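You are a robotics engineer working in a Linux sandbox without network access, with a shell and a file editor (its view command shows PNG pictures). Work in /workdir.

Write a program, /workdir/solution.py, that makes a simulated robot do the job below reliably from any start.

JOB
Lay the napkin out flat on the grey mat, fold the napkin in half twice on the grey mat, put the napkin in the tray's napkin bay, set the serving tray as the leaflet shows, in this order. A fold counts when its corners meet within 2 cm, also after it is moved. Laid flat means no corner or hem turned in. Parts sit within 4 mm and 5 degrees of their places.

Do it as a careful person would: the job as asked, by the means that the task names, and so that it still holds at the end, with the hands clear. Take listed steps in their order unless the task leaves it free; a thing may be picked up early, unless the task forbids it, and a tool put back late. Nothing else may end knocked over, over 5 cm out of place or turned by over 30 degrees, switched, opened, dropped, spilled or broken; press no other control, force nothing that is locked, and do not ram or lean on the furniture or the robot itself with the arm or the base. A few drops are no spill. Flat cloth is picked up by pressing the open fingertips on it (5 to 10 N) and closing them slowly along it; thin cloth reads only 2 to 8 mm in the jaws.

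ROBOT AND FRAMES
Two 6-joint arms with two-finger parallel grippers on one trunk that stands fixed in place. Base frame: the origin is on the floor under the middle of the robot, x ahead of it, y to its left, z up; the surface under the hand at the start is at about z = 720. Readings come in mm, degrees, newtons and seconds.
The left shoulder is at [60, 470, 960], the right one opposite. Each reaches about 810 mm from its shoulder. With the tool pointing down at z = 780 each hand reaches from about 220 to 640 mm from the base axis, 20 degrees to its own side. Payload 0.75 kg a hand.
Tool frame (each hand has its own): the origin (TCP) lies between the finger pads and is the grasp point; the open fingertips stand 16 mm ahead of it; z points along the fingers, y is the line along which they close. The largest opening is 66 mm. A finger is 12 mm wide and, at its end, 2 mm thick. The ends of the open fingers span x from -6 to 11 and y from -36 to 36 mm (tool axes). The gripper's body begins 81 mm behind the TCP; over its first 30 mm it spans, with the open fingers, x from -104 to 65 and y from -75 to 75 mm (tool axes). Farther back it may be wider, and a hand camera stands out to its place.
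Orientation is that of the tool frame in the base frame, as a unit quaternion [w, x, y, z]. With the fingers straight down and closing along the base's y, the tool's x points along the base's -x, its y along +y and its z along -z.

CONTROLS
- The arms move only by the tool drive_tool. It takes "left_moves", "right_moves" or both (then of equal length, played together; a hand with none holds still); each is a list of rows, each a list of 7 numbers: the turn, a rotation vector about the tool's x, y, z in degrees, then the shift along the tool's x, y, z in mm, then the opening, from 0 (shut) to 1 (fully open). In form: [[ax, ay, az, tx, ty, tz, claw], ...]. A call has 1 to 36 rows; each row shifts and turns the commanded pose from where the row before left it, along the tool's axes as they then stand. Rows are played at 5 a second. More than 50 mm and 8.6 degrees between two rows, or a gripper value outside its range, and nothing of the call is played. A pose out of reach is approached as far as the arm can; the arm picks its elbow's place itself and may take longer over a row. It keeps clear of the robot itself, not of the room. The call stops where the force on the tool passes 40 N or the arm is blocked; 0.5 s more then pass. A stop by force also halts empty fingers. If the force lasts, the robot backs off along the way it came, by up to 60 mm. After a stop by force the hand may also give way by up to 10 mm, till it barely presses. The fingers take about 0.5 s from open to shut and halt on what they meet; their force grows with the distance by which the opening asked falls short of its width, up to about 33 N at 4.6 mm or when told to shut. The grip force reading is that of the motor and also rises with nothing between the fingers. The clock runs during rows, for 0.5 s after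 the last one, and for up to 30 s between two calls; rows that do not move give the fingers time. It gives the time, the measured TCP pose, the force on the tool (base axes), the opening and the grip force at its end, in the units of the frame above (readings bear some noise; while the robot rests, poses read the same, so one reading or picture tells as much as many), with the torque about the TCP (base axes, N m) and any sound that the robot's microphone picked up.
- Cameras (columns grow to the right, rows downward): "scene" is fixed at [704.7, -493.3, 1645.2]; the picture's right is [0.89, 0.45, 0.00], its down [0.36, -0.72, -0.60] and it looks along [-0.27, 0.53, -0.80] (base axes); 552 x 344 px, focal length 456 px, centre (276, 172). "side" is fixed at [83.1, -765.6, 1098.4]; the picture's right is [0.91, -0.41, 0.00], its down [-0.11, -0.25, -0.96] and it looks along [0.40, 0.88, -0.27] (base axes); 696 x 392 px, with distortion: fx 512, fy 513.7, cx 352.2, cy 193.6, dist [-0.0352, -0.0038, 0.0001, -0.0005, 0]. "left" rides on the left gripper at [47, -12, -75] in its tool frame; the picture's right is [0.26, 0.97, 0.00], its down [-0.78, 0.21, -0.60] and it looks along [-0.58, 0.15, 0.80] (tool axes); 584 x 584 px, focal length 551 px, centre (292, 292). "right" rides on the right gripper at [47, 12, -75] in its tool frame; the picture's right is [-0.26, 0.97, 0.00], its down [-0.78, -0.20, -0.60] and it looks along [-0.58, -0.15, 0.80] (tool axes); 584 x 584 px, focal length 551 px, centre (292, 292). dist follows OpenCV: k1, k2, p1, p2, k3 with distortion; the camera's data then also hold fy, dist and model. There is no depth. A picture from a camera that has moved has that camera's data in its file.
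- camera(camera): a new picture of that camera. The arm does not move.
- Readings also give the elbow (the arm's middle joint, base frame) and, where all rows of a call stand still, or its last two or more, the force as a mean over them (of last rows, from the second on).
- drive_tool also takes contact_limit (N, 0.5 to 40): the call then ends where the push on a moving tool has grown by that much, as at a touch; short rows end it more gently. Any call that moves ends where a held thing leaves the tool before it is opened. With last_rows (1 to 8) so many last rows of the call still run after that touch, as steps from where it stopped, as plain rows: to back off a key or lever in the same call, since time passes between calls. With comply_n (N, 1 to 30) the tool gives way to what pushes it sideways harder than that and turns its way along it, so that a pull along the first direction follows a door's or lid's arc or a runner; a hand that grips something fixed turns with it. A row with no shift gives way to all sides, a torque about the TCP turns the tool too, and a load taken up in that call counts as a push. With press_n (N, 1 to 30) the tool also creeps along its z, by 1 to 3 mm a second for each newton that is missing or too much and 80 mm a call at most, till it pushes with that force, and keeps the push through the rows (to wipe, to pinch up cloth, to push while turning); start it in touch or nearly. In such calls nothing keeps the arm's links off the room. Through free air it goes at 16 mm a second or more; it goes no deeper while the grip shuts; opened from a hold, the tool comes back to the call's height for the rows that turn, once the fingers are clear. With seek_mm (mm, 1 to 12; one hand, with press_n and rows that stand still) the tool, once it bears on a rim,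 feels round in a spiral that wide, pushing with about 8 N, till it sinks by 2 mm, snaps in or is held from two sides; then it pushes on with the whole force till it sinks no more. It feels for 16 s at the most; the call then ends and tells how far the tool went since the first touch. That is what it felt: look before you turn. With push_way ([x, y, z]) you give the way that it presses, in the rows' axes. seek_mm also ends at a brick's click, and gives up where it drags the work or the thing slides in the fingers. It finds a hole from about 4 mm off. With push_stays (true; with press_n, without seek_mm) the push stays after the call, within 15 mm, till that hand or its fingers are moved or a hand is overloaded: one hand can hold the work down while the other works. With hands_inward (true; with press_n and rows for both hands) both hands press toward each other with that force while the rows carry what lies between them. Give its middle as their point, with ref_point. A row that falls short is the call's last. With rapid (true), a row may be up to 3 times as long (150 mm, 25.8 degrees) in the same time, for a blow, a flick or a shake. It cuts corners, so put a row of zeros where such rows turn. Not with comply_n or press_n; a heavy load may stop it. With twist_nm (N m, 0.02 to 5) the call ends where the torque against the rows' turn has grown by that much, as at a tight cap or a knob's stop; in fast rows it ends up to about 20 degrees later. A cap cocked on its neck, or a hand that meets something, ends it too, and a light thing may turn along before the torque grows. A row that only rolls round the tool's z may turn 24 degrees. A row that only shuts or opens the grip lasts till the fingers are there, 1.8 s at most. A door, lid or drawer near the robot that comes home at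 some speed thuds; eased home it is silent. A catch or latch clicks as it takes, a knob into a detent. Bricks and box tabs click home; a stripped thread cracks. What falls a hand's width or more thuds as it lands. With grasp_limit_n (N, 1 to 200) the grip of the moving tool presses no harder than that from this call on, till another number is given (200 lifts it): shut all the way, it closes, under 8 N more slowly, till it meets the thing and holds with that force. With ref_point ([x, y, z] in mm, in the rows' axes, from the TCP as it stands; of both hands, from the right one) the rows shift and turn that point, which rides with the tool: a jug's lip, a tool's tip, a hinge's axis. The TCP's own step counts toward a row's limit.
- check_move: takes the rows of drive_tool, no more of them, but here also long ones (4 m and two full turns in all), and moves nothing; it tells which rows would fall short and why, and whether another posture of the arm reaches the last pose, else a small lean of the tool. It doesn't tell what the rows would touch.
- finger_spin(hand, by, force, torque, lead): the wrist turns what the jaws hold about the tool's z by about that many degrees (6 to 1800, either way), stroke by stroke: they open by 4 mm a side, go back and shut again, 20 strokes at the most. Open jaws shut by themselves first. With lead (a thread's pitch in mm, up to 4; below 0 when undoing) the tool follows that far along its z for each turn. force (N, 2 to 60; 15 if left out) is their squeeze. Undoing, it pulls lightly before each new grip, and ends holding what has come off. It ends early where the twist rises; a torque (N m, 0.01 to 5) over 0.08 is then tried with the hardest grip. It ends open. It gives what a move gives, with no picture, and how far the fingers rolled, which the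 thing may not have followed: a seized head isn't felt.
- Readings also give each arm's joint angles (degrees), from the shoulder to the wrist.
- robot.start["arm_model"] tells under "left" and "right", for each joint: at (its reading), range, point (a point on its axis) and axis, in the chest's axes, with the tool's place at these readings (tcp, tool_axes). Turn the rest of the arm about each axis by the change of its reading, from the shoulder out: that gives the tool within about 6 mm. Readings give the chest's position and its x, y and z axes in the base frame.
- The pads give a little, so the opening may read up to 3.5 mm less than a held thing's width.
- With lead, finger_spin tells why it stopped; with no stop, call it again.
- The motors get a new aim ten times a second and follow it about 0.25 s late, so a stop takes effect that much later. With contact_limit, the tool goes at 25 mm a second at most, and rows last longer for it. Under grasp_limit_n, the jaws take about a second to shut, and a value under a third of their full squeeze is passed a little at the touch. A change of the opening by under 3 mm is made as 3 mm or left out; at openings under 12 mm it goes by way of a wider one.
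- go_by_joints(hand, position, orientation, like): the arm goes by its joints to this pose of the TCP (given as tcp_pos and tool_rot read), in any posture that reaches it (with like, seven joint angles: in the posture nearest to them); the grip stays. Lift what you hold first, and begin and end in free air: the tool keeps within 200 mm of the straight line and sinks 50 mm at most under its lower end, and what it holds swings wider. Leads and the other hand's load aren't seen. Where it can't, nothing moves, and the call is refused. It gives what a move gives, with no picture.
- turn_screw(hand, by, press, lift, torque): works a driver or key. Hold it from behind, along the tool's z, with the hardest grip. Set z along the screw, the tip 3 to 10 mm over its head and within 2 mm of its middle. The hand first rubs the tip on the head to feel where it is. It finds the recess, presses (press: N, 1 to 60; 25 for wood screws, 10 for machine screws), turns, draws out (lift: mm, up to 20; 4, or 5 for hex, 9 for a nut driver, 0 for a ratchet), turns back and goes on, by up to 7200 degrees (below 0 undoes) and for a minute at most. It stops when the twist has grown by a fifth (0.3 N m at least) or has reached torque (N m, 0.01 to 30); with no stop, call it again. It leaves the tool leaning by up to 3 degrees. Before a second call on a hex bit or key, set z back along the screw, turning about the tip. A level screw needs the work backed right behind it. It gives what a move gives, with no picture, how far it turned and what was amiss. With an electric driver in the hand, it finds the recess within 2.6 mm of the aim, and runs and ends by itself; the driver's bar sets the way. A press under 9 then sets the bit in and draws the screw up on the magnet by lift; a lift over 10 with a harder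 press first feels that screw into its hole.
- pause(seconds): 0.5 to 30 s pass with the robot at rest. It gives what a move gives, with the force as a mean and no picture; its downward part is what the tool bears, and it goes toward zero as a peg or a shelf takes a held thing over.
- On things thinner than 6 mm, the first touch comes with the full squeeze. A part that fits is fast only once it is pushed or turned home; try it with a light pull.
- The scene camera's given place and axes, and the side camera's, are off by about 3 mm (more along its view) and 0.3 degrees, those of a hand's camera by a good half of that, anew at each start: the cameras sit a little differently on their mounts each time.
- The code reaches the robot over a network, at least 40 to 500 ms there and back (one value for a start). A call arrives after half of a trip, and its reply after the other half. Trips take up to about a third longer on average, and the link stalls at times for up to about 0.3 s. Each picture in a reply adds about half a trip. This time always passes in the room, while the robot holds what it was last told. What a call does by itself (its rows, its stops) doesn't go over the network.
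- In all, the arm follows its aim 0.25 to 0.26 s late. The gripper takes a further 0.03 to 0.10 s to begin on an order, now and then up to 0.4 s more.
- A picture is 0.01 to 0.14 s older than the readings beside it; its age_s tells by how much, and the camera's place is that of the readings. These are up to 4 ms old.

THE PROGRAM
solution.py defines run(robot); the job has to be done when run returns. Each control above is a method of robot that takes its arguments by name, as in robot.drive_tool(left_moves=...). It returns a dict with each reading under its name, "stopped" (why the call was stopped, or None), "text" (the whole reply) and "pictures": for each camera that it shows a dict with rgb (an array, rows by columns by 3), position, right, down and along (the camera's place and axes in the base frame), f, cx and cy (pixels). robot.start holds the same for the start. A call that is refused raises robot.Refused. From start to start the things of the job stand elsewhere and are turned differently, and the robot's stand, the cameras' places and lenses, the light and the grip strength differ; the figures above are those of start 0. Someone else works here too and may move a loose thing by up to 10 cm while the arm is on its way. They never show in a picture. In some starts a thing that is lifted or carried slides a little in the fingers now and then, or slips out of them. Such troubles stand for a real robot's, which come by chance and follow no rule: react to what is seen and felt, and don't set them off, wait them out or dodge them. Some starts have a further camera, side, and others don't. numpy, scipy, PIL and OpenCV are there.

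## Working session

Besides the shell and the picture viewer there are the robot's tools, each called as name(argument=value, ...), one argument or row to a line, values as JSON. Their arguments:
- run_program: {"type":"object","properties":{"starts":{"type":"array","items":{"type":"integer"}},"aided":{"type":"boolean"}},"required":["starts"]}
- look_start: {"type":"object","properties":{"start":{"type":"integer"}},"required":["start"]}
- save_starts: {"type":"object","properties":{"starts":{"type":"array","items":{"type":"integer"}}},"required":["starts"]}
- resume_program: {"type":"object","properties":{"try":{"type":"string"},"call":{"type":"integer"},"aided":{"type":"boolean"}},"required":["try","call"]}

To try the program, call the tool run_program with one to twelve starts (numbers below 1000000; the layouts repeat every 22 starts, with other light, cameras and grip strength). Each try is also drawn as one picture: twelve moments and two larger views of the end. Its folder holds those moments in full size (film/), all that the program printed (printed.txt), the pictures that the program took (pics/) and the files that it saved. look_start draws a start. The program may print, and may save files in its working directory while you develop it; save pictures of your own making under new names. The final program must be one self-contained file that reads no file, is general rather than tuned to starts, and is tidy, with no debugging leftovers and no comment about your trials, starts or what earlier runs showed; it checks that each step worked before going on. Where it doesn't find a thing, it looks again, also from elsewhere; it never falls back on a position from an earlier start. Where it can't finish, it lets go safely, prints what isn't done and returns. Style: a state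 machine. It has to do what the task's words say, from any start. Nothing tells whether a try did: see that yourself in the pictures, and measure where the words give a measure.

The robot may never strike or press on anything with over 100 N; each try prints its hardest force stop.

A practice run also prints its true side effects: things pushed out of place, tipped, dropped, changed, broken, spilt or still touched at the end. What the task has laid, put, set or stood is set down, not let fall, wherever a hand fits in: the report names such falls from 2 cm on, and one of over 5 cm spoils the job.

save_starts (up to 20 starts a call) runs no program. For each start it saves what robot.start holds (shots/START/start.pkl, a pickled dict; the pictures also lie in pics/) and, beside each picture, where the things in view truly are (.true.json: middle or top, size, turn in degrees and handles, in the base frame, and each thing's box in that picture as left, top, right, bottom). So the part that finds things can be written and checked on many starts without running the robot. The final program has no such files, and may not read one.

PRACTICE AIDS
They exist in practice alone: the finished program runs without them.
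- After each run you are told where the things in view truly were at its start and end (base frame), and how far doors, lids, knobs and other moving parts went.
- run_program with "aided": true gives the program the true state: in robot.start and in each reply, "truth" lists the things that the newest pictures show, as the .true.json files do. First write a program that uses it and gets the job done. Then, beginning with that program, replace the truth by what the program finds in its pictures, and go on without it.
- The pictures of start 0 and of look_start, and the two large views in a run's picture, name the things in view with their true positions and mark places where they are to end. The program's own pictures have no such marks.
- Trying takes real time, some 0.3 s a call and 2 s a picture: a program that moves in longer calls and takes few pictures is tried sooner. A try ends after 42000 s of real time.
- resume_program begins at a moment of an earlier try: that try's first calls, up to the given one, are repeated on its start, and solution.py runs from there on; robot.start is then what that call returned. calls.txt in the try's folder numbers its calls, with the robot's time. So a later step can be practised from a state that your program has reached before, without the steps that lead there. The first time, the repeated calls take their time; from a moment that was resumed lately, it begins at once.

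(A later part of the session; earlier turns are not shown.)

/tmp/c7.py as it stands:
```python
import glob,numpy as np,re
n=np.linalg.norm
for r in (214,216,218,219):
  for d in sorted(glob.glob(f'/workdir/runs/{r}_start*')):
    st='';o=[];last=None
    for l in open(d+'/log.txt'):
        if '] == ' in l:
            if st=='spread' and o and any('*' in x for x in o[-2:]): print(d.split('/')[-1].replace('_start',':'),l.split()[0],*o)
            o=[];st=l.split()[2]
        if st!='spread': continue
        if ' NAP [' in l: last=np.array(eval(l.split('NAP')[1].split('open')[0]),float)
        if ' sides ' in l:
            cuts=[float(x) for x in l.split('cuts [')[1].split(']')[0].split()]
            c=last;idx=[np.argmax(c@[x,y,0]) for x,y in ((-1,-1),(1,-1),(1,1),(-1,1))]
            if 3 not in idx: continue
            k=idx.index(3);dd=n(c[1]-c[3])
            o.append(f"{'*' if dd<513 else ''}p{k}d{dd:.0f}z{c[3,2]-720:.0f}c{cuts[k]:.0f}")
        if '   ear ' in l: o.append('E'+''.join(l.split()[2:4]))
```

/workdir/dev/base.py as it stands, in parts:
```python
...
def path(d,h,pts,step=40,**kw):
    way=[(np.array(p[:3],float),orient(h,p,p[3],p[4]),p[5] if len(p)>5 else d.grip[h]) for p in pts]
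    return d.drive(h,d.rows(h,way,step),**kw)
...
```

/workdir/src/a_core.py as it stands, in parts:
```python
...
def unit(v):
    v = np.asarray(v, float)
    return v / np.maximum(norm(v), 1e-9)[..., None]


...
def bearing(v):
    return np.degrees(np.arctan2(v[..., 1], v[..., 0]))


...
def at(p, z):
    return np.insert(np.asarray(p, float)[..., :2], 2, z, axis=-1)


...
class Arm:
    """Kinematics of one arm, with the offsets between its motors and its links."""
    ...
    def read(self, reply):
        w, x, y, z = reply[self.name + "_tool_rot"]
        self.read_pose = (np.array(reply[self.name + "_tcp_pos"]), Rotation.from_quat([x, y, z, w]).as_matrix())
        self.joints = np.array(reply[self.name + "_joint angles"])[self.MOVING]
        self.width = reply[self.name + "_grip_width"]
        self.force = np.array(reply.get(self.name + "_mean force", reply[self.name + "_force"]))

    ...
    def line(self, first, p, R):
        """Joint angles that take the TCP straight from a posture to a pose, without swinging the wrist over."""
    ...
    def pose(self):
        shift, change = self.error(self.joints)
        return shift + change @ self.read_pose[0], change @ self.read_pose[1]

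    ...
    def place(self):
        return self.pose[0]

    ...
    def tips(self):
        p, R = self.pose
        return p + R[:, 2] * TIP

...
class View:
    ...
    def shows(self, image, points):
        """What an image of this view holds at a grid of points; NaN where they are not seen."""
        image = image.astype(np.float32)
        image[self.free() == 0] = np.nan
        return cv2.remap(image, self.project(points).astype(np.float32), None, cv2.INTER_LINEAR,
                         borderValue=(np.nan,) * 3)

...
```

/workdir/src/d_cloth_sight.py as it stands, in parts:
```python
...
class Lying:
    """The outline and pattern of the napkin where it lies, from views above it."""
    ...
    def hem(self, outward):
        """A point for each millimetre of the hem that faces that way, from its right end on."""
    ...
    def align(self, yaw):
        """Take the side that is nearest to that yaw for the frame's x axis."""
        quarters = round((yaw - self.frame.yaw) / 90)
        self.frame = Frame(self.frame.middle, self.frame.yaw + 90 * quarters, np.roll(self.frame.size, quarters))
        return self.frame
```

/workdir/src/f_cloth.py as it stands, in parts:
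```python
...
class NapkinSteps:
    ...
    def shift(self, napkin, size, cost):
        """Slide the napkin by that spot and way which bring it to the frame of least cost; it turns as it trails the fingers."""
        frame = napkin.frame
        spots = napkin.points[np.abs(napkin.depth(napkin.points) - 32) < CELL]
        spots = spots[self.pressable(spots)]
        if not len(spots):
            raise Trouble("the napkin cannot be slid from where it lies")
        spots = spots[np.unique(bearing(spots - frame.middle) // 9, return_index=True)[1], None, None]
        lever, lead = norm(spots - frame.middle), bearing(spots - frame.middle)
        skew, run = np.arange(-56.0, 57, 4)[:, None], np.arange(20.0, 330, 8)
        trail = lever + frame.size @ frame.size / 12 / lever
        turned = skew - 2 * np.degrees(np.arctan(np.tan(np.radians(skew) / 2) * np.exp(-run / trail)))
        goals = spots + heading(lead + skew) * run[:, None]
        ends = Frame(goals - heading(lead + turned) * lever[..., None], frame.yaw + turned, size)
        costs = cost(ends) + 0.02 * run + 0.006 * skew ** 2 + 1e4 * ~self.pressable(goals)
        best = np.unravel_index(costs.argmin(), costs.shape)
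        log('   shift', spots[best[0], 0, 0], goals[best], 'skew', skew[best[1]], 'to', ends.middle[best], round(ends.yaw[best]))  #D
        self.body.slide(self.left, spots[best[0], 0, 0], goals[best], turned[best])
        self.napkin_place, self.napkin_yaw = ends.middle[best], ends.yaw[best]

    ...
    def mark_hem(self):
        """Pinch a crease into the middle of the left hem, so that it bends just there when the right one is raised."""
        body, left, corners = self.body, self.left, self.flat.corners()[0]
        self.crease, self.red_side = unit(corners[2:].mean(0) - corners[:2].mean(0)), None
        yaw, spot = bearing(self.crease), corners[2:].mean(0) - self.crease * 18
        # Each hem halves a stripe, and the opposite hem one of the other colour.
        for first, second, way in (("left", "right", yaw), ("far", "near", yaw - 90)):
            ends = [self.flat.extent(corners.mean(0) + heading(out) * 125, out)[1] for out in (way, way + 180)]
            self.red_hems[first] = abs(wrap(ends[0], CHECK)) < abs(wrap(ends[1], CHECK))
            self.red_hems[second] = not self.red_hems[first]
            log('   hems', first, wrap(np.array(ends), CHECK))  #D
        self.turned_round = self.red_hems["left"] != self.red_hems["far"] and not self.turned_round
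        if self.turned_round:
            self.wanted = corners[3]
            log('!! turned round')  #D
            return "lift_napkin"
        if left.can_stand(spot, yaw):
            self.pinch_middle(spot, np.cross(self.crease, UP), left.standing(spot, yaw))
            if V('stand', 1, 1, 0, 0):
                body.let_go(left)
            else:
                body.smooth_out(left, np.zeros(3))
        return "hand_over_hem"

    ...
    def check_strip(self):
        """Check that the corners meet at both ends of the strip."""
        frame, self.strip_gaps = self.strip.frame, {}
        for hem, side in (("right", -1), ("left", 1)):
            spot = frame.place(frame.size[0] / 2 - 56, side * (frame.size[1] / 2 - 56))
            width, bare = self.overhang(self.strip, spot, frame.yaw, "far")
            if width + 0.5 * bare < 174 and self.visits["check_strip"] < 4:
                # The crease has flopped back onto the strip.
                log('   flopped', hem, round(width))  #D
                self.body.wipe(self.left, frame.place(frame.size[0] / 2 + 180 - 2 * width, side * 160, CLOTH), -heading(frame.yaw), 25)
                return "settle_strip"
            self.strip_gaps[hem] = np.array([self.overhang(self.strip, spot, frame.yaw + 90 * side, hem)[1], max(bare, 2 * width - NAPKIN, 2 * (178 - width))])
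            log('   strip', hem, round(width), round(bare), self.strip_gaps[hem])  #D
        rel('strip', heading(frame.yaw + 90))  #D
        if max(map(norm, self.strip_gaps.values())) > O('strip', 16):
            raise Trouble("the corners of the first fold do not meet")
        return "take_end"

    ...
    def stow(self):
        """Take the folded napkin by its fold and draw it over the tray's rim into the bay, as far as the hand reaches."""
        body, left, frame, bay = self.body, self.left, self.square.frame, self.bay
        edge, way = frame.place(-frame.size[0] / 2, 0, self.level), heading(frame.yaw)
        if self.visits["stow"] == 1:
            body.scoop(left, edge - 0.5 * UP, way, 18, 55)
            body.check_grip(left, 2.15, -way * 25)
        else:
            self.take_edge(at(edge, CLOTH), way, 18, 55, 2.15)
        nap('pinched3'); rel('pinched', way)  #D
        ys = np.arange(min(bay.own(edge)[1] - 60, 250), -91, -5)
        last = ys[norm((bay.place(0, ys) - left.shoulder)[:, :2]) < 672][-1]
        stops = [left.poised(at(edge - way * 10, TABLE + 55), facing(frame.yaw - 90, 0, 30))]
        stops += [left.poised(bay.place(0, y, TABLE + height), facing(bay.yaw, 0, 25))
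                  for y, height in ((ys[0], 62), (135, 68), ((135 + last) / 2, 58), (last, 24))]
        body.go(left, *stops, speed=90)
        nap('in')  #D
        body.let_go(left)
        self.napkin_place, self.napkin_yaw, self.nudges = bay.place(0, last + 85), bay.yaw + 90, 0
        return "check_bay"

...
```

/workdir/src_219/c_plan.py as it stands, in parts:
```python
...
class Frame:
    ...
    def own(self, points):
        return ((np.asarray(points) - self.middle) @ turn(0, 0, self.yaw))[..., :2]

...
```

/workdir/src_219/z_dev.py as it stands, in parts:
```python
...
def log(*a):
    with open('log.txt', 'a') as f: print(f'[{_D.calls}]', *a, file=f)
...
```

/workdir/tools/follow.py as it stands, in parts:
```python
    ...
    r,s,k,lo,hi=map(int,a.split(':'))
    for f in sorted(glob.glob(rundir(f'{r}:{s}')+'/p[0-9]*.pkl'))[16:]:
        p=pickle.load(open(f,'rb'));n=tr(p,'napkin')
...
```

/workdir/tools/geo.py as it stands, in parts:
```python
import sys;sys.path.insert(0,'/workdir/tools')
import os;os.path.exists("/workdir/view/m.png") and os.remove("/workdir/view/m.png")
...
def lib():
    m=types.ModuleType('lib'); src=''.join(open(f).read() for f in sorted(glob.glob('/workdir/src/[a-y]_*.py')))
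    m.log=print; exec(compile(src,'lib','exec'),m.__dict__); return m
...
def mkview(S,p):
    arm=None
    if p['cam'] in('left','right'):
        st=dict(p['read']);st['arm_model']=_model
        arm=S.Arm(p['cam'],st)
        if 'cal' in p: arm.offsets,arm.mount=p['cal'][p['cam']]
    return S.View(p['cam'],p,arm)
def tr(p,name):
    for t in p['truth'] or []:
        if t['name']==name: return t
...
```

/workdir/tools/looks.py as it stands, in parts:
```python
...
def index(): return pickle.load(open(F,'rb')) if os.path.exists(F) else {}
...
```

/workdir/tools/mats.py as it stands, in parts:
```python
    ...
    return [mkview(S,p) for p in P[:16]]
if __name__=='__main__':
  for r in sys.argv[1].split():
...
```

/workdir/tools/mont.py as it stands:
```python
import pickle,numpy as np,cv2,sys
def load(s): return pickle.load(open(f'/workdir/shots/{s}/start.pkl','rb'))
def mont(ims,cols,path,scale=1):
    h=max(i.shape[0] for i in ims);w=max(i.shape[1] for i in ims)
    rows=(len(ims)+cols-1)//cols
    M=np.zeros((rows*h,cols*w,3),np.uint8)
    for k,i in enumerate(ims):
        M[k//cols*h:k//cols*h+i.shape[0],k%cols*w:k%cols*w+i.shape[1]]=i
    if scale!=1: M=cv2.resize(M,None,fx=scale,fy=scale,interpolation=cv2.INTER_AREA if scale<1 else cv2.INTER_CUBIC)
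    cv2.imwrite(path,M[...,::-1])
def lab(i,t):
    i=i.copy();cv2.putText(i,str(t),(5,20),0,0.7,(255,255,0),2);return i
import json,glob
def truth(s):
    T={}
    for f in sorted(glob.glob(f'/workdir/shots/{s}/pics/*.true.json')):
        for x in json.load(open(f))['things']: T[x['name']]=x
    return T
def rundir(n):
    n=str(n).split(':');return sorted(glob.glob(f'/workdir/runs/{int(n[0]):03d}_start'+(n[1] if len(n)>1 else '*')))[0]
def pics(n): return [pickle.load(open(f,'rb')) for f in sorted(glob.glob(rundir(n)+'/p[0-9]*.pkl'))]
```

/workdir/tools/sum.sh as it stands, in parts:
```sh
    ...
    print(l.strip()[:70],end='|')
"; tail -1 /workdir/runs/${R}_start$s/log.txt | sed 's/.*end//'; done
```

View /workdir/view/m.png

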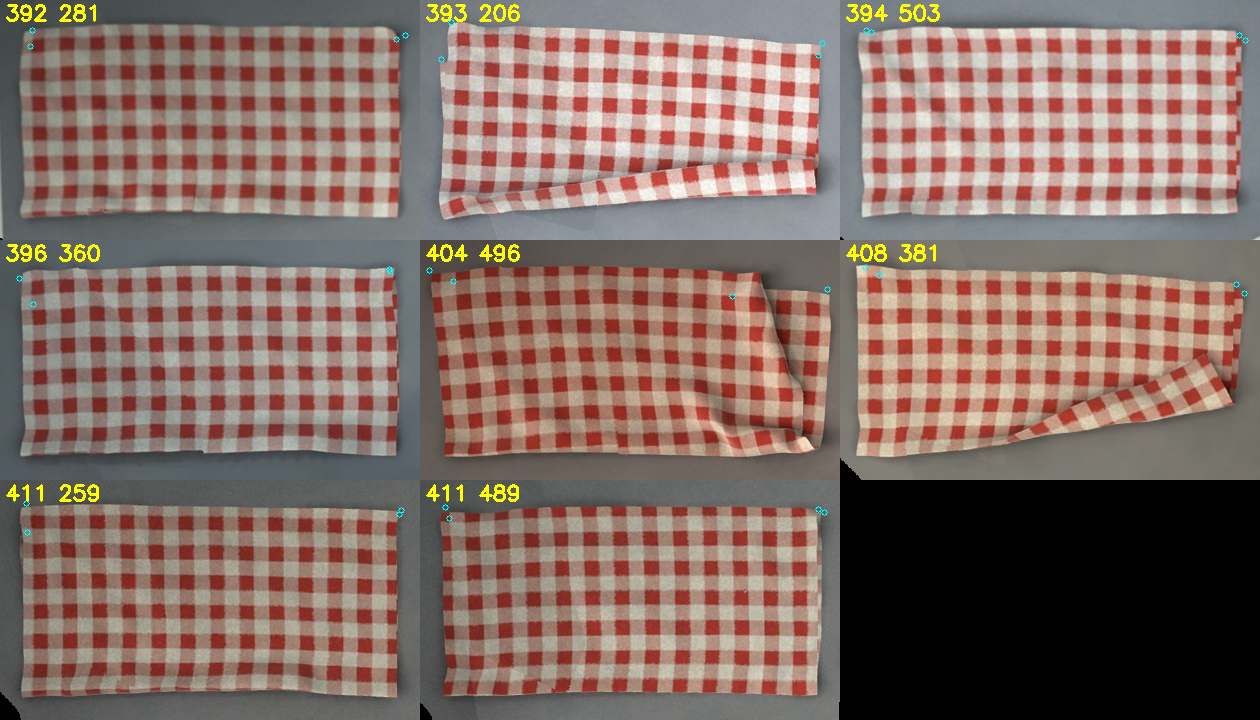

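```bash
cd /workdir; cat tools/hl.py; python3 tools/hl.py 220; python3 tools/hl.py 219
```

```text
import sys,glob,re,numpy as np
for r in sys.argv[1].split():
  for d in sorted(glob.glob(f'/workdir/runs/{r}_start*')):
    out=None;last=None;st=0
    for l in open(d+'/log.txt'):
        if ' NAP ' in l: last=np.array(eval(l.split('NAP')[1].split('open')[0]))
        if '== hand_over_hem' in l:
            o=np.argsort(last[:,0]);near,far=o[:2],o[2:];near=near[np.argsort(last[near,1])];far=far[np.argsort(last[far,1])];out=[d.split('/')[-1].replace('_start',':')];l='[] flat NAP'
        if out is None: continue
        if 'NAP' in l and l.split()[1] in('flat','hang','laid','free') or 'NAP' in l and st=='settle_strip':
            c=last;a=c[near[1]]-c[near[0]];a=a/np.linalg.norm(a);b=np.cross(a,[0,0,1]);t=l.split()[1]
            s=f"{np.linalg.norm(c[near[0]]-c[near[1]]):.0f}/{np.linalg.norm(c[far[0]]-c[far[1]]):.0f}"
            if t=='flat': s+=f" shear {(c[far].mean(0)-c[near].mean(0))@a:.0f} near{near} z{c[:,2]-720}"
            if t!='flat': s+=' '+' '.join(f"({(c[far[i]]-c[near[i]])@b:.0f},{(c[far[i]]-c[near[i]])@a:.0f},{(c[far[i]]-c[near[i]])[2]:.0f})" for i in(0,1))
            out.append(t+' '+s+';')
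        if '==' in l: st=l.split()[2]
        if '== take_end' in l or '== lift_n' in l or '== end' in l: print(' '.join(out[:8]));out=None
220:179 flat 370/374 shear 26 near[2 1] z[1 1 1 1]; hang 370/370 (13,13,1) (37,12,10); laid 373/375 (3,5,2) (8,7,0); free 372/373 (6,3,2) (8,4,0); seen 372/373 (6,3,2) (4,4,0); seen 374/375 (6,4,2) (5,4,0);
220:179 flat 370/370 shear 28 near[0 3] z[ 1 11  6  1]; hang 371/363 (7,16,3) (30,7,5); laid 373/366 (2,11,10) (9,4,4); free 372/364 (2,10,10) (8,2,5); seen 373/365 (2,10,10) (9,2,6); seen 373/365 (2,10,10) (7,2,6);
220:186 flat 371/367 shear 26 near[2 1] z[ 1  1  8 12]; hang 365/365 (31,10,3) (6,10,9); laid 363/357 (-4,5,13) (4,-1,0); free 364/358 (-3,5,13) (4,-1,0); seen 367/362 (-3,5,13) (2,-0,1); seen 375/367 (-0,9,12) (1,0,0);
220:392 flat 370/366 shear 27 near[2 1] z[ 2  1  7 17]; hang 363/361 (51,15,4) (15,10,-7); laid 369/364 (-7,4,20) (17,-2,2); free 368/363 (-5,3,19) (18,-3,1); seen 368/364 (-6,3,19) (17,-2,1); seen 376/364 (-5,9,18) (17,-4,2); seen 375/364 (-4,9,18) (16,-3,0);
220:393 flat 372/375 shear 26 near[2 3] z[1 1 1 2]; hang 358/371 (11,-11,-2) (31,2,-22); laid 365/366 (8,-12,0) (38,-12,0); free 362/361 (10,-11,0) (39,-13,0); seen 363/364 (10,-11,0) (38,-12,0); seen 377/372 (11,-5,0) (37,-11,0); seen 375/370 (10,-5,0) (36,-11,0);
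220:393 flat 369/376 shear 27 near[0 3] z[1 1 5 1]; hang 365/372 (4,8,-4) (8,15,10); laid 365/370 (5,6,0) (3,11,3); free 361/366 (5,6,0) (2,11,3); seen 362/369 (6,5,0) (-1,12,3); (NAPKIN 362/369 (6,5,0) (-1,12,3);
220:394 flat 374/375 shear 22 near[2 1] z[1 1 5 3]; hang 373/371 (37,8,-1) (32,6,8); laid 347/345 (5,6,-1) (2,4,1); free 351/351 (6,4,-1) (1,4,1); seen 352/352 (6,4,-1) (1,4,1); seen 374/373 (5,6,3) (2,5,2);
220:395 flat 377/373 shear 28 near[2 1] z[1 1 5 4]; hang 372/368 (8,18,-4) (37,13,-7); laid 367/360 (7,11,2) (21,4,0); free 363/356 (11,6,2) (19,-1,0); seen 366/359 (10,5,2) (19,-2,0); seen 378/371 (8,7,2) (17,-0,0); seen 378/370 (8,9,2) (11,1,0);
220:396 flat 369/373 shear 25 near[2 1] z[ 1  1 10  1]; hang 360/371 (14,1,-2) (7,13,-6); laid 362/370 (2,1,1) (30,8,-4); free 357/365 (4,0,2) (29,7,-5); seen 353/366 (4,0,2) (29,12,-2); seen 358/370 (2,1,4) (27,12,-2);
220:400 flat 368/374 shear 28 near[2 1] z[1 2 1 1]; hang 369/370 (17,14,-2) (9,14,16); laid 371/375 (5,10,4) (-8,14,0); free 369/372 (5,10,3) (-8,14,0); seen 370/374 (5,10,3) (-9,13,0); seen 372/374 (6,11,3) (-9,12,0);
220:401 flat 376/375 shear 19 near[2 1] z[1 1 7 1]; hang 375/370 (6,8,-4) (0,2,6); laid 372/370 (2,3,3) (6,1,1); free 367/364 (6,1,3) (2,-2,1); seen 370/368 (5,0,3) (2,-2,1); seen 378/375 (3,1,4) (1,-2,1);
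220:404 flat 373/375 shear 25 near[0 3] z[1 1 5 1]; hang 369/308 (-9,90,0) (7,29,-11); laid 370/304 (-6,90,9) (14,23,2); free 366/300 (-13,90,10) (13,23,2); seen 367/301 (-11,90,10) (13,23,2); seen 374/304 (-9,94,8) (10,24,2); seen 372/304 (-9,93,9) (12,24,2);
220:408 flat 368/374 shear 28 near[2 3] z[1 1 1 1]; hang 364/374 (-2,12,3) (7,22,6); laid 363/370 (7,7,-4) (12,14,4); free 362/369 (8,8,-3) (10,15,4); seen 364/372 (8,8,-3) (8,15,2); seen 365/371 (8,8,-3) (8,14,2); seen 364/371 (9,8,-4) (7,15,2);
220:411 flat 368/376 shear 31 near[2 1] z[1 1 3 2]; hang 358/374 (27,-5,-1) (40,10,-18); laid 368/372 (1,-4,5) (32,-1,-5); free 358/362 (3,-4,5) (31,-2,-5); seen 361/366 (3,-4,5) (29,-1,-7); seen 373/375 (4,-2,4) (29,-1,-6);
220:411 flat 374/374 shear 24 near[0 3] z[6 1 1 2]; hang 371/370 (7,10,-1) (10,8,1); laid 369/369 (7,4,-4) (12,4,0); free 360/360 (6,4,-4) (13,4,0); seen 362/363 (7,3,-4) (11,4,0); seen 375/373 (4,5,-3) (11,3,0);
219:309 flat 376/375 shear 28 near[2 1] z[1 2 1 2]; hang 373/373 (26,7,-1) (-1,5,6); laid 350/349 (3,5,2) (7,3,0); free 356/355 (4,4,1) (7,3,0); seen 357/357 (4,4,1) (7,3,0); seen 378/375 (5,6,2) (7,3,0);
219:309 flat 369/375 shear 23 near[1 2] z[1 4 1 1];
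219:322 flat 370/373 shear 25 near[2 1] z[1 1 1 3]; hang 368/371 (30,10,-5) (27,13,7); laid 364/360 (6,10,4) (7,6,0); free 360/356 (9,9,3) (7,5,0); seen 363/359 (8,9,3) (5,5,0); seen 375/372 (8,8,3) (4,5,0);
219:334 flat 370/366 shear 24 near[2 1] z[ 1  1 11 11]; hang 367/363 (31,20,-2) (8,14,13); laid 371/366 (-3,16,12) (3,10,0); free 371/362 (-3,14,12) (1,5,1); seen 373/364 (-2,14,12) (-3,5,1); seen 374/364 (-1,16,12) (-2,6,1);
219:339 flat 369/376 shear 11 near[3 0] z[8 1 1 8]; hang 367/373 (23,-12,-3) (15,-5,2); laid 365/369 (2,-12,0) (5,-9,3); free 366/368 (3,-11,0) (5,-9,2); seen 368/368 (3,-9,0) (8,-10,3); seen 375/374 (2,-8,4) (7,-9,2);
219:345 flat 371/376 shear 21 near[3 0] z[1 1 1 1]; hang 368/359 (19,-4,0) (24,-13,-2); laid 359/365 (9,-9,0) (9,-4,3); free 356/361 (6,-11,0) (9,-6,1); seen 358/363 (6,-12,0) (10,-7,1); seen 376/375 (3,-4,1) (10,-6,2); seen 374/374 (2,-5,1) (10,-5,2);
219:361 flat 366/364 shear 31 near[0 3] z[11 18  5  3];
219:368 flat 370/375 shear 25 near[2 1] z[1 1 5 1]; hang 370/373 (23,1,-3) (2,3,-8); laid 363/362 (6,-5,2) (30,-6,0); free 359/358 (9,-3,1) (29,-4,0); seen 359/361 (8,-3,1) (25,-2,0); seen 374/374 (8,-0,6) (24,-1,0); seen 373/373 (9,-1,6) (24,-2,0);
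219:383 flat 375/375 shear 18 near[3 0] z[1 1 1 1]; hang 375/374 (0,-4,4) (17,-6,2); laid 366/363 (-2,-5,0) (11,-9,0); free 368/366 (-1,-7,0) (12,-10,0); seen 369/366 (-1,-7,0) (11,-10,0); seen 378/375 (-3,-7,0) (11,-10,0);
```

```bash
cd /workdir; cat > tools/ph.py <<'E'
import sys,glob,re,numpy as np
n=np.linalg.norm
def vec(s): return np.array(s.split('[')[1].split(']')[0].split(),float)
rows=[]
for r in sys.argv[1].split():
  for d in sorted(glob.glob(f'/workdir/runs/{r}_start*')):
    out=None;last=None;st=0;no=int(d.split('start')[1])
    for l in open(d+'/log.txt'):
        prev=last
        if ' NAP ' in l: last=np.array(eval(l.split('NAP')[1].split('open')[0]),float)
        if '] == ' in l: st=l.split()[2]
        if '== mark_hem' in l:
            o=np.argsort(last[:,0]);near,far=o[:2],o[2:];near=near[np.argsort(last[near,1])];far=far[np.argsort(last[far,1])];out=[f"{no}{'SSff'[no//22%4]}"]
        if out is None: continue
        if 'line off' in l: out.append('lo'+l.split()[-1])
        if '   corners [' in l: out.append('len'+l.split()[-1])
        if '   pinch [' in l and st in('mark_hem','pinch_hem'): spot=vec(l.split('pinch')[1]);tp=vec(l.split('tips')[1]);w=l.split(' w ')[1].split()[0]
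        if 'pinched NAP' in l and st in('mark_hem','pinch_hem'):
            a=prev[far[1]]-prev[near[1]];a/=n(a)
            out.append(f"{st[0]}[mv {-(last-prev)[far[1]]@a:.0f} {(last-prev)[near[1]]@a:.0f} tip {tp@a:.0f} w{w} r{n(spot[:2]-[60,470]):.0f}]")
        if st=='hand_over_hem' and 'line off' in l: out.pop()
        if 'hang NAP' in l and st=='fold_first': out.append(f"dz {(last[far[1]]-last[near[1]])[2]:.0f}")
        if 'free NAP' in l:
            c=last;a=c[near[1]]-c[near[0]];a=a/n(a);b=np.cross(a,[0,0,1]);rows.append(((c[far[1]]-c[near[1]])@b,out));out=None
for x,o in sorted(rows,key=lambda r:r[0]): print(f'{x:.0f}',*o)
E
python3 tools/ph.py "219 220"; for s in 179 186 392; do grep -E " ear [0-9]|wipe|fetch| sides " runs/220_start$s/log.txt | sed 's/sides.*cuts//; s/diag.*//; s/  */ /g' | tr '\n' '|'; echo; done; python3 - <<'E'
import re
exec(open('/tmp/c7.py').read().replace('(214,216,218,219)','(220,)').replace("any('*' in x for x in o[-2:])","any('E' in x for x in o)"))
E
```

```text
-8 400f lo-1.8 m[mv 15 24 tip 1 w2.2 r565] len378 p[mv 16 17 tip -0 w8.8 r552] dz 16
1 334f lo-3.0 m[mv 17 19 tip 0 w2.2 r567] len378 p[mv 19 20 tip 2 w1.9 r539] dz 13
1 394S lo-2.8 m[mv 18 21 tip 0 w2.6 r502] len370 p[mv 16 21 tip 2 w1.9 r459] dz 8
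2 393S lo-0.7 m[mv 17 23 tip 1 w1.8 r589] len336 len374 p[mv 21 22 tip -0 w2.0 r457] dz 10
2 401f lo-1.7 m[mv 18 21 tip 1 w2.2 r490] len354 len385 lo-2.7 p[mv 15 11 tip 0 w2.4 r474] dz 6
4 186S lo-1.3 m[mv 17 23 tip 1 w2.2 r567] len314 len379 p[mv 21 22 tip -1 w1.9 r422] dz 9
5 339f lo-0.3 m[mv 17 18 tip 1 w2.3 r568] len359 p[mv 18 16 tip -1 w2.3 r509] dz 2
7 322f lo0.2 m[mv 18 19 tip 0 w2.4 r533] len358 p[mv 17 14 tip -0 w2.0 r488] dz 7
7 309f lo1.1 m[mv 18 23 tip 1 w2.1 r503] len375 p[mv 19 22 tip 2 w2.3 r476] dz 6
8 179S lo-2.1 m[mv 17 19 tip -2 w1.8 r580] len377 p[mv 18 26 tip 0 w2.3 r548] dz 5
8 179S lo-1.4 m[mv 14 24 tip 2 w1.8 r453] len374 p[mv 20 17 tip -0 w2.1 r442] dz 10
9 345f lo-2.0 m[mv 20 14 tip -1 w1.8 r551] len353 len374 p[mv 18 23 tip 2 w2.2 r477] dz -2
10 408f lo-2.5 m[mv 14 23 tip 3 w1.8 r450] len371 p[mv 12 19 tip 5 w1.9 r461] dz 6
12 383S lo2.7 m[mv 17 15 tip -0 w1.8 r566] len359 p[mv 16 15 tip 1 w2.3 r503] dz 2
13 411f lo-2.7 m[mv 15 25 tip 2 w2.2 r571] len367 p[mv 17 16 tip 1 w3.4 r507] dz 1
13 404f lo-1.6 m[mv 17 20 tip 1 w2.2 r560] len311 len380 p[mv 16 27 tip 1 w2.2 r454] dz -11
18 392S lo-2.4 m[mv 17 21 tip 1 w2.4 r503] len353 p[mv 15 23 tip 0 w2.0 r412] dz -7
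19 395S lo-4.1 m[mv 16 22 tip 2 w1.8 r451] len357 p[mv 18 26 tip -0 w1.8 r429] dz -7
29 368S lo5.0 m[mv 15 22 tip 2 w2.3 r511] len375 p[mv 21 22 tip 0 w3.0 r481] dz -8
29 396f lo-3.3 m[mv 18 21 tip 1 w4.3 r466] len369 p[mv 16 23 tip -0 w2.2 r418] dz -6
31 411f lo-1.3 m[mv 17 20 tip 1 w2.2 r538] len365 p[mv 16 35 tip 2 w1.9 r489] dz -18
39 393S lo-0.5 m[mv 16 25 tip 2 w2.2 r564] len297 len377 p[mv 18 20 tip -0 w2.0 r431] dz -22
[97] [7. 6. 7. 7.] |[115] [ 7. 7. 10. 6.] |[115] fetch 2|[126] [7. 7. 7. 6.] |[130] [8. 7. 7. 4.] |[148] [6. 6. 7. 6.] |[380] [ 8. 8. 3. 11.] |[380] ear 3 1|[385] wipe [474.8 482.1 719.1] 112 lean 5|[391] [8. 9. 3. 8.] |[421] [ 7. 10. 2. 6.] |[421] fetch 1|[434] [13. 9. 2. 6.] |[456] [7. 9. 3. 7.] |
[178] [ 7. 12. 9. 7.] |[178] ear 1 1|[183] wipe [648.3 354.1 723.1] -58 lean 19|[193] [7. 9. 8. 6.] |[215] [7. 6. 9. 8.] |
[189] [ 5. 14. 8. 8.] |[189] ear 1 1|[194] wipe [613.7 386.1 724.8] -51 lean 6|[204] [5. 9. 8. 8.] |
220:179 [456] *p3d491z1c11 E31 *p3d495z1c8 *p3d507z1c6 *p3d508z1c6 *p3d511z1c7
220:186 [215] *p1d501z12c12 E11 *p1d506z12c9 p1d515z12c6
220:392 [204] *p1d502z17c14 E11 *p1d507z17c9
220:395 [255] *p1d511z4c11 *p1d513z4c6 *p1d513z4c7 E31 *p1d509z4c6 *p1d511z4c6 *p1d512z4c6 p1d520z4c6 p1d520z4c7 p1d519z4c4 p1d523z4c4 p1d520z4c6 p1d520z4c6
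220:395 [718] *p3d451z1c11 *p3d464z1c8 *p3d464z1c8 E11 *p3d461z1c8 E12 *p3d461z1c8 E13 *p3d462z1c8 E14 *p3d467z1c8
220:396 [292] *p1d492z2c5 E31 *p1d491z2c5 E32 *p1d463z1c8 E33 *p1d464z1c6 p1d522z1c6
220:401 [250] p1d519z1c6 p1d521z1c6 p1d521z1c5 p1d519z1c5 E21 p1d518z1c5 p1d528z1c5
220:404 [256] *p1d494z3c5 E31 *p1d493z3c5 E32 *p1d461z4c5 E33 *p1d471z4c5 *p1d508z4c4 E34 *p1d484z4c5 *p1d501z4c3
220:404 [621] *p3d511z1c8 E11 *p3d508z1c9
220:408 [289] *p3d410z1c20 *p3d483z1c20 *p3d488z1c19 E31 *p3d484z1c18 E32 *p3d469z1c28 E33 *p3d482z1c17 E34 *p3d506z1c7 p3d517z1c7
220:411 [183] *p1d491z2c6 E31 *p1d487z2c5 E32 *p1d476z2c5 p1d515z2c5 p1d520z2c6
```

```bash
cd /workdir; cat > tools/ph2.py <<'E'
import sys;sys.path.insert(0,'/workdir/tools')
from geo import *
import warnings;warnings.simplefilter('ignore')
S=lib();S.log=lambda *a:None;n=np.linalg.norm
def vec(s): return np.array(s.split('[')[1].split(']')[0].split(),float)
rows=[]
for r in sys.argv[1].split():
  for d in sorted(glob.glob(f'/workdir/runs/{r}_start*')):
    out=None;last=None;st=0;no=int(d.split('start')[1]);P=None
    for l in open(d+'/log.txt'):
        if ' NAP ' in l: last=np.array(eval(l.split('NAP')[1].split('open')[0]),float)
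        if '] == ' in l: st=l.split()[2]
        if '== mark_hem' in l:
            o=np.argsort(last[:,0]);near,far=o[:2],o[2:];near=near[np.argsort(last[near,1])];far=far[np.argsort(last[far,1])];out=1
        if out is None: continue
        if 'line off' in l and st=='mark_hem': lo=float(l.split()[-1])
        if '   views ' in l and st=='pinch_hem': call=int(l[1:l.index(']')]);nv=int(l.split()[2])
        if '   pinch [' in l and st=='pinch_hem': spot=vec(l.split('pinch')[1])+vec(l.split('tips')[1])
        if 'hang NAP' in l and st=='fold_first': dz=(last[far[1]]-last[near[1]])[2]
        if 'free NAP' in l:
            c=last;a=c[near[1]]-c[near[0]];a=a/n(a);b=np.cross(a,[0,0,1]);fin=(c[far[1]]-c[near[1]])@b;out=None
            P=P or [p for p in pics(f'{r}:{no}') if p['state']=='pinch_hem' and p['tag']=='down']
            V=[mkview(S,p) for p in P if p['calls']<=call][-nv:];N=S.Lying(V,721);hem=N.hem(S.bearing(spot-N.points.mean(0)));m=len(hem)//2
            ways=S.unit(hem[[m-50,m+10]]-hem[[m-10,m+50]]);across=S.unit(ways.sum(0));inw=np.cross(across,S.UP)
            X=S.at(spot,721)+np.arange(-50,90,1.)[:,None,None]*inw+np.arange(-210,210,1.)[:,None]*across;im=np.full(X.shape,np.nan)
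            for v in V[::-1]: q=v.shows(v.rgb,X);im=np.where(np.isfinite(q),q,im)
            im=np.nan_to_num(im).astype(np.uint8)
            for x in (190,230): cv2.line(im,(x,42),(x,58),(0,255,255),1)
            rows.append((fin,lab(im,f'{no} fin{fin:.0f} dz{dz:.0f}')))
mont([x[1] for x in sorted(rows,key=lambda r:r[0])],3,'/workdir/view/m.png')
E
python3 tools/ph2.py "219 220"
```

```text
(no output)
```

View /workdir/view/m.png

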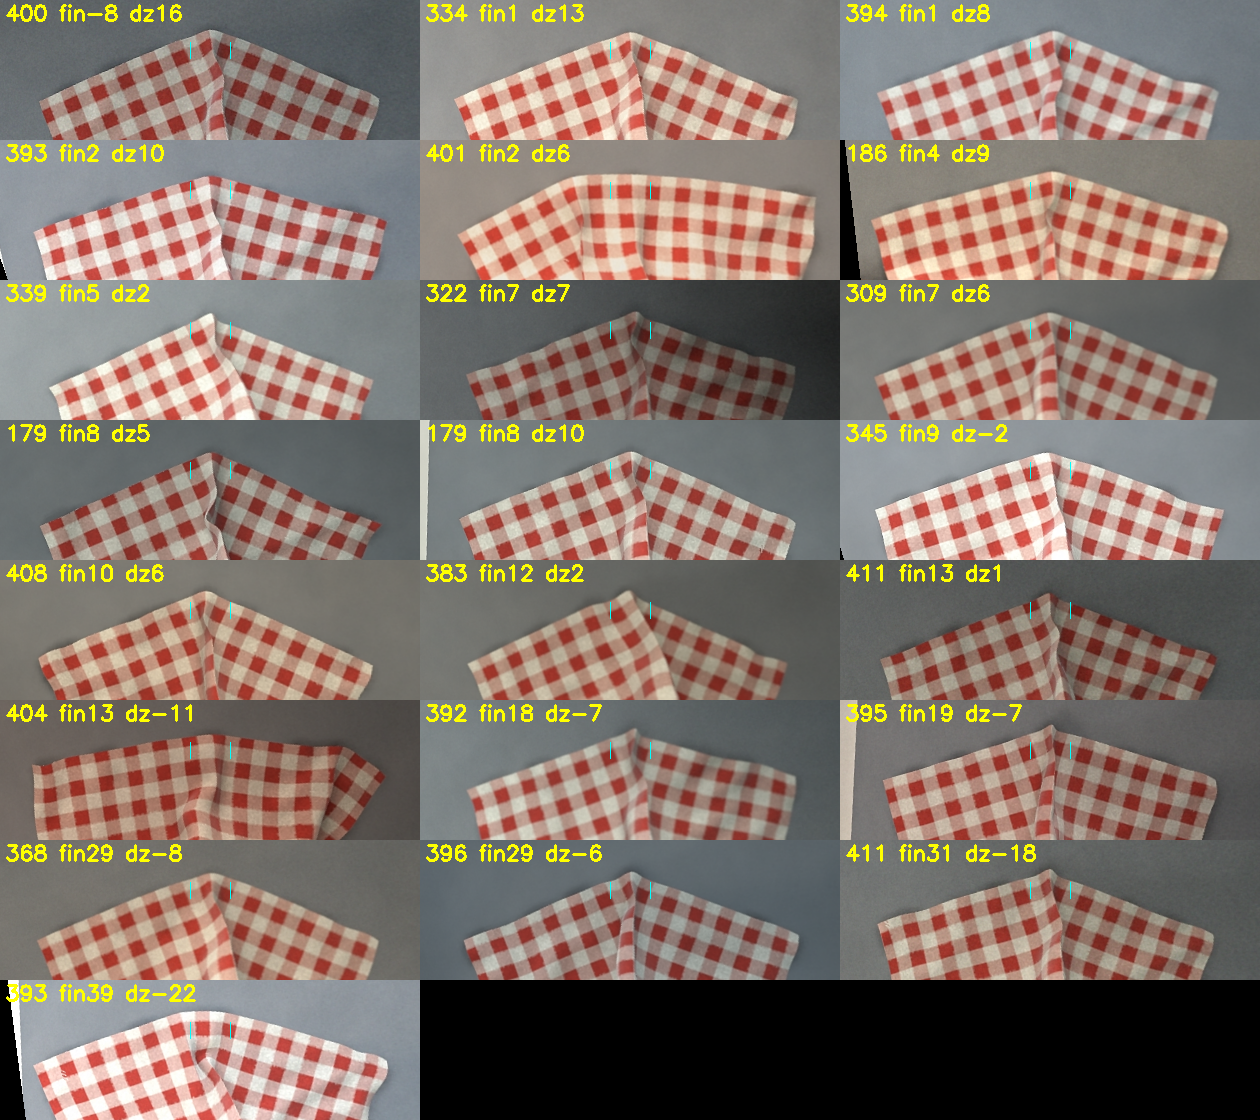

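```bash
cd /workdir; cat > tools/ph3.py <<'E'
import sys;sys.path.insert(0,'/workdir/tools')
from geo import *
import warnings;warnings.simplefilter('ignore')
S=lib();S.log=lambda *a:None;n=np.linalg.norm
import geo
def arm(p,name='left'):
    st=dict(p['read']);st['arm_model']=geo._model;a=S.Arm(name,st);a.offsets,a.mount=p['cal'][name];a.read(st) if hasattr(a,'read') else None;return a
rows=[]
for r in sys.argv[1].split():
  for d in sorted(glob.glob(f'/workdir/runs/{r}_start*')):
    no=int(d.split('start')[1]);o=[]
    for p in pics(f'{r}:{no}'):
        if p['cam']!='scene' or p['state'] not in('mark_hem','pinch_hem','fold_first'): continue
        a=arm(p);c=np.array(tr(p,'napkin')['own_corners'],float);y=a.pose[1][:,1];y=y*np.sign(y[0]);t=np.degrees(np.arcsin(y[2]))
        if p['state']=='mark_hem':
            k=np.argsort(c[:,0]);near,far=k[:2],k[2:];near=near[np.argsort(c[near,1])];far=far[np.argsort(c[far,1])];o=[no]
        o.append(f"{p['tag'][:4]} t{t:.1f} d{n(c[far[1]]-a.tips)-n(c[near[1]]-a.tips):.0f}"+(f" F{a.force[2]:.0f} z{a.tips[2]-720:.0f}" if p['state']=='pinch_hem' else f" w{a.width:.1f} s{n(c[far[1]]-a.tips)+n(c[near[1]]-a.tips):.0f}" if p['tag']=='hang' else ''))
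        if p['tag']=='free':
            u=c[near[1]]-c[near[0]];b=np.cross(u/n(u),[0,0,1]);rows.append(((c[far[1]]-c[near[1]])@b,o[:-1]))
for x,o in sorted(rows,key=lambda r:r[0]): print(f'{x:.0f}',*o,sep=' | ')
E
python3 tools/ph3.py "219 220"
```

```text
-8 | 400 | pinc t0.5 d-4 | pinc t0.1 d-14 F9 z1 | hang t26.2 d-15 w8.9 s334 | laid t-0.8 d-6
1 | 334 | pinc t-0.1 d-11 | pinc t0.3 d-21 F7 z2 | hang t27.0 d-11 w1.9 s312 | laid t-0.5 d4
1 | 394 | pinc t0.2 d8 | pinc t0.2 d2 F8 z5 | hang t26.7 d-5 w1.9 s319 | laid t-0.4 d2
2 | 393 | pinc t0.3 d7 | pinc t0.2 d-0 F12 z0 | hang t26.6 d-7 w2.0 s307 | laid t-0.8 d3
2 | 401 | pinc t0.2 d18 | pinc t0.3 d19 F8 z1 | hang t26.5 d-5 w2.4 s347 | laid t-0.8 d6
4 | 186 | pinc t0.2 d3 | pinc t0.2 d-4 F10 z1 | hang t26.7 d-7 w1.9 s311 | laid t-0.7 d4
5 | 339 | pinc t0.1 d5 | pinc t-0.2 d5 F10 z-4 | hang t26.0 d-2 w2.3 s299 | laid t0.3 d3
7 | 322 | pinc t0.3 d-10 | pinc t-0.2 d-11 F10 z3 | hang t26.5 d-3 w2.0 s309 | laid t-0.9 d7
7 | 309 | pinc t0.4 d7 | pinc t0.4 d6 F8 z-0 | hang t26.9 d-5 w2.3 s308 | laid t-0.4 d7
8 | 179 | pinc t-0.4 d5 | pinc t0.2 d4 F11 z-2 | hang t27.5 d-1 w2.3 s305 | laid t-0.2 d8
8 | 179 | pinc t0.5 d4 | pinc t-0.0 d-9 F10 z-1 | hang t26.6 d-7 w2.1 s302 | laid t-0.6 d8
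9 | 345 | pinc t0.0 d9 | pinc t0.1 d10 F10 z2 | hang t26.5 d2 w2.2 s315 | laid t-1.0 d8
10 | 408 | pinc t0.2 d12 | pinc t0.8 d-2 F7 z2 | hang t27.2 d-3 w1.9 s308 | laid t1.2 d11
12 | 383 | pinc t0.1 d1 | pinc t-0.0 d-1 F9 z-3 | hang t26.2 d-3 w2.2 s297 | laid t-0.8 d10
13 | 411 | pinc t0.1 d18 | pinc t0.3 d2 F8 z4 | hang t27.1 d1 w2.1 s316 | laid t-0.2 d12
13 | 404 | pinc t0.0 d14 | pinc t0.0 d16 F7 z2 | hang t26.6 d16 w2.1 s330 | laid t-0.4 d17
18 | 392 | pinc t-0.1 d7 | pinc t0.3 d5 F12 z3 | hang t27.1 d7 w2.0 s295 | laid t-0.2 d16
19 | 395 | pinc t0.4 d17 | pinc t0.2 d12 F11 z2 | hang t26.8 d13 w1.8 s296 | laid t-0.7 d21
29 | 368 | pinc t-0.1 d-4 | pinc t-0.2 d-3 F8 z-1 | hang t26.3 d8 w2.3 s316 | laid t-0.1 d27
29 | 396 | pinc t0.2 d-3 | pinc t-0.0 d1 F10 z4 | hang t19.1 d8 w2.2 s311 | laid t-0.8 d31
31 | 411 | pinc t0.0 d9 | pinc t0.2 d16 F6 z4 | hang t26.8 d22 w1.9 s291 | laid t-0.5 d32
39 | 393 | pinc t0.1 d7 | pinc t-0.0 d1 F10 z0 | hang t26.5 d21 w2.0 s313 | laid t-1.1 d35
```

```bash
cd /workdir; cat > tools/cl.py <<'E'
"""cl.py RUNS: collect the looks at squares with close-ups, true layers and what the program knew"""
import sys;sys.path.insert(0,'/workdir/tools')
from geo import *
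F='/workdir/squares.pkl'
def data(): return pickle.load(open(F,'rb')) if os.path.exists(F) else {}
class U(pickle.Unpickler):
    def persistent_load(s,k): return None
if __name__=='__main__':
  D=data()
  for r in sys.argv[1].split():
    for d in sorted(glob.glob(f'/workdir/runs/{r}_start*')):
        no=int(d.split('start')[1]);st='';looks=[]
        for l in open(d+'/log.txt'):
            if ' NAP ' in l: c=np.array(eval(l.split('NAP')[1].split('open')[0]),float)
            if '] == ' in l: st=l.split()[2];call=int(l[1:l.index(']')])
            if '== mark_hem' in l:
                o=np.argsort(c[:,0]);near,far=o[:2],o[2:];near=near[np.argsort(c[near,1])];far=far[np.argsort(c[far,1])];order=[near[1],far[1],far[0],near[0]]
            if 'square NAP' in l: looks.append(dict(state=st,a=call,b=int(l[1:l.index(']')]),c=c[order],files=[]))
        if not looks: continue
        for f in sorted(glob.glob(d+'/p[0-9]*.pkl')):
            p=pickle.load(open(f,'rb'))
            for e in looks:
                if e['a']<p['calls']<=e['b'] and p['cam']=='left': e['files'].append(f)
        for e in looks:
            j=U(open(f"{d}/s{e['a']:04d}_{e['state']}.pkl",'rb')).load()[3];e.update({k:j.get(k) for k in('red_hems','napkin_yaw','strip_gaps')});D[(int(r),no,e['a'])]=e
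  pickle.dump(D,open(F,'wb'));print(len(D))
E
python3 tools/cl.py "218 219 220"; cat > tools/cv.py <<'E'
import sys;sys.path.insert(0,'/workdir/tools')
from cl import *
import warnings;warnings.simplefilter('ignore')
S=lib();D=data();ims=[];K=sorted(k for k in D if str(k[0]) in sys.argv[1])
for k,k2 in zip(K,K[1:]+[None]):
    e=D[k];c=e['c']
    if np.ptp(c,axis=0).max()>60 or k2 and k2[1]==k[1] and D[k2]['state']==e['state'] and k2[2]-k[2]<45: continue
    V=[mkview(S,pickle.load(open(f,'rb'))) for f in e['files']];lv=725+6*(e['state']=='check_bay');f=S.Lying(V[:4]+V[3:4]*3,lv).align(e['napkin_yaw']);r=0.4
    X=f.place(np.arange(115,15,-r)[:,None],np.arange(-15,-115,-r),lv);im=np.nan_to_num(V[-1].shows(V[-1].rgb,X)).astype(np.uint8)
    o=f.own(c)-f.own(c[3]);ims.append(lab(im,f"{k[1]}{e['state'][6]}"));cv2.putText(ims[-1],' '.join(f'{-x[1]:.0f},{x[0]:.0f}' for x in o[:3])+f' z{c[3,2]-lv+5:.0f}',(2,244),0,0.5,(0,0,0),2)
mont(ims,5,'/workdir/view/m.png')
E
python3 tools/cv.py 220
```

```text
Traceback (most recent call last):
  File "/workdir/tools/cl.py", line 18, in <module>
    if 'square NAP' in l: looks.append(dict(state=st,a=call,b=int(l[1:l.index(']')]),c=c[order],files=[]))
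                                                                                         ^^^^^
NameError: name 'order' is not defined
Traceback (most recent call last):
  File "/workdir/tools/cv.py", line 11, in <module>
    mont(ims,5,'/workdir/view/m.png')
    ~~~~^^^^^^^^^^^^^^^^^^^^^^^^^^^^^
  File "/workdir/tools/mont.py", line 4, in mont
    h=max(i.shape[0] for i in ims);w=max(i.shape[1] for i in ims)
ValueError: max() iterable argument is empty
```

View /workdir/view/m.png

```text
The path /workdir/view/m.png does not exist. Please provide a valid path.
```

```bash
cd /workdir; sed -i "s/if '== mark_hem' in l:/if '== hand_over_hem' in l:/" tools/cl.py; python3 tools/cl.py "218 219 220"; python3 tools/cv.py 220
```

```text
75
```

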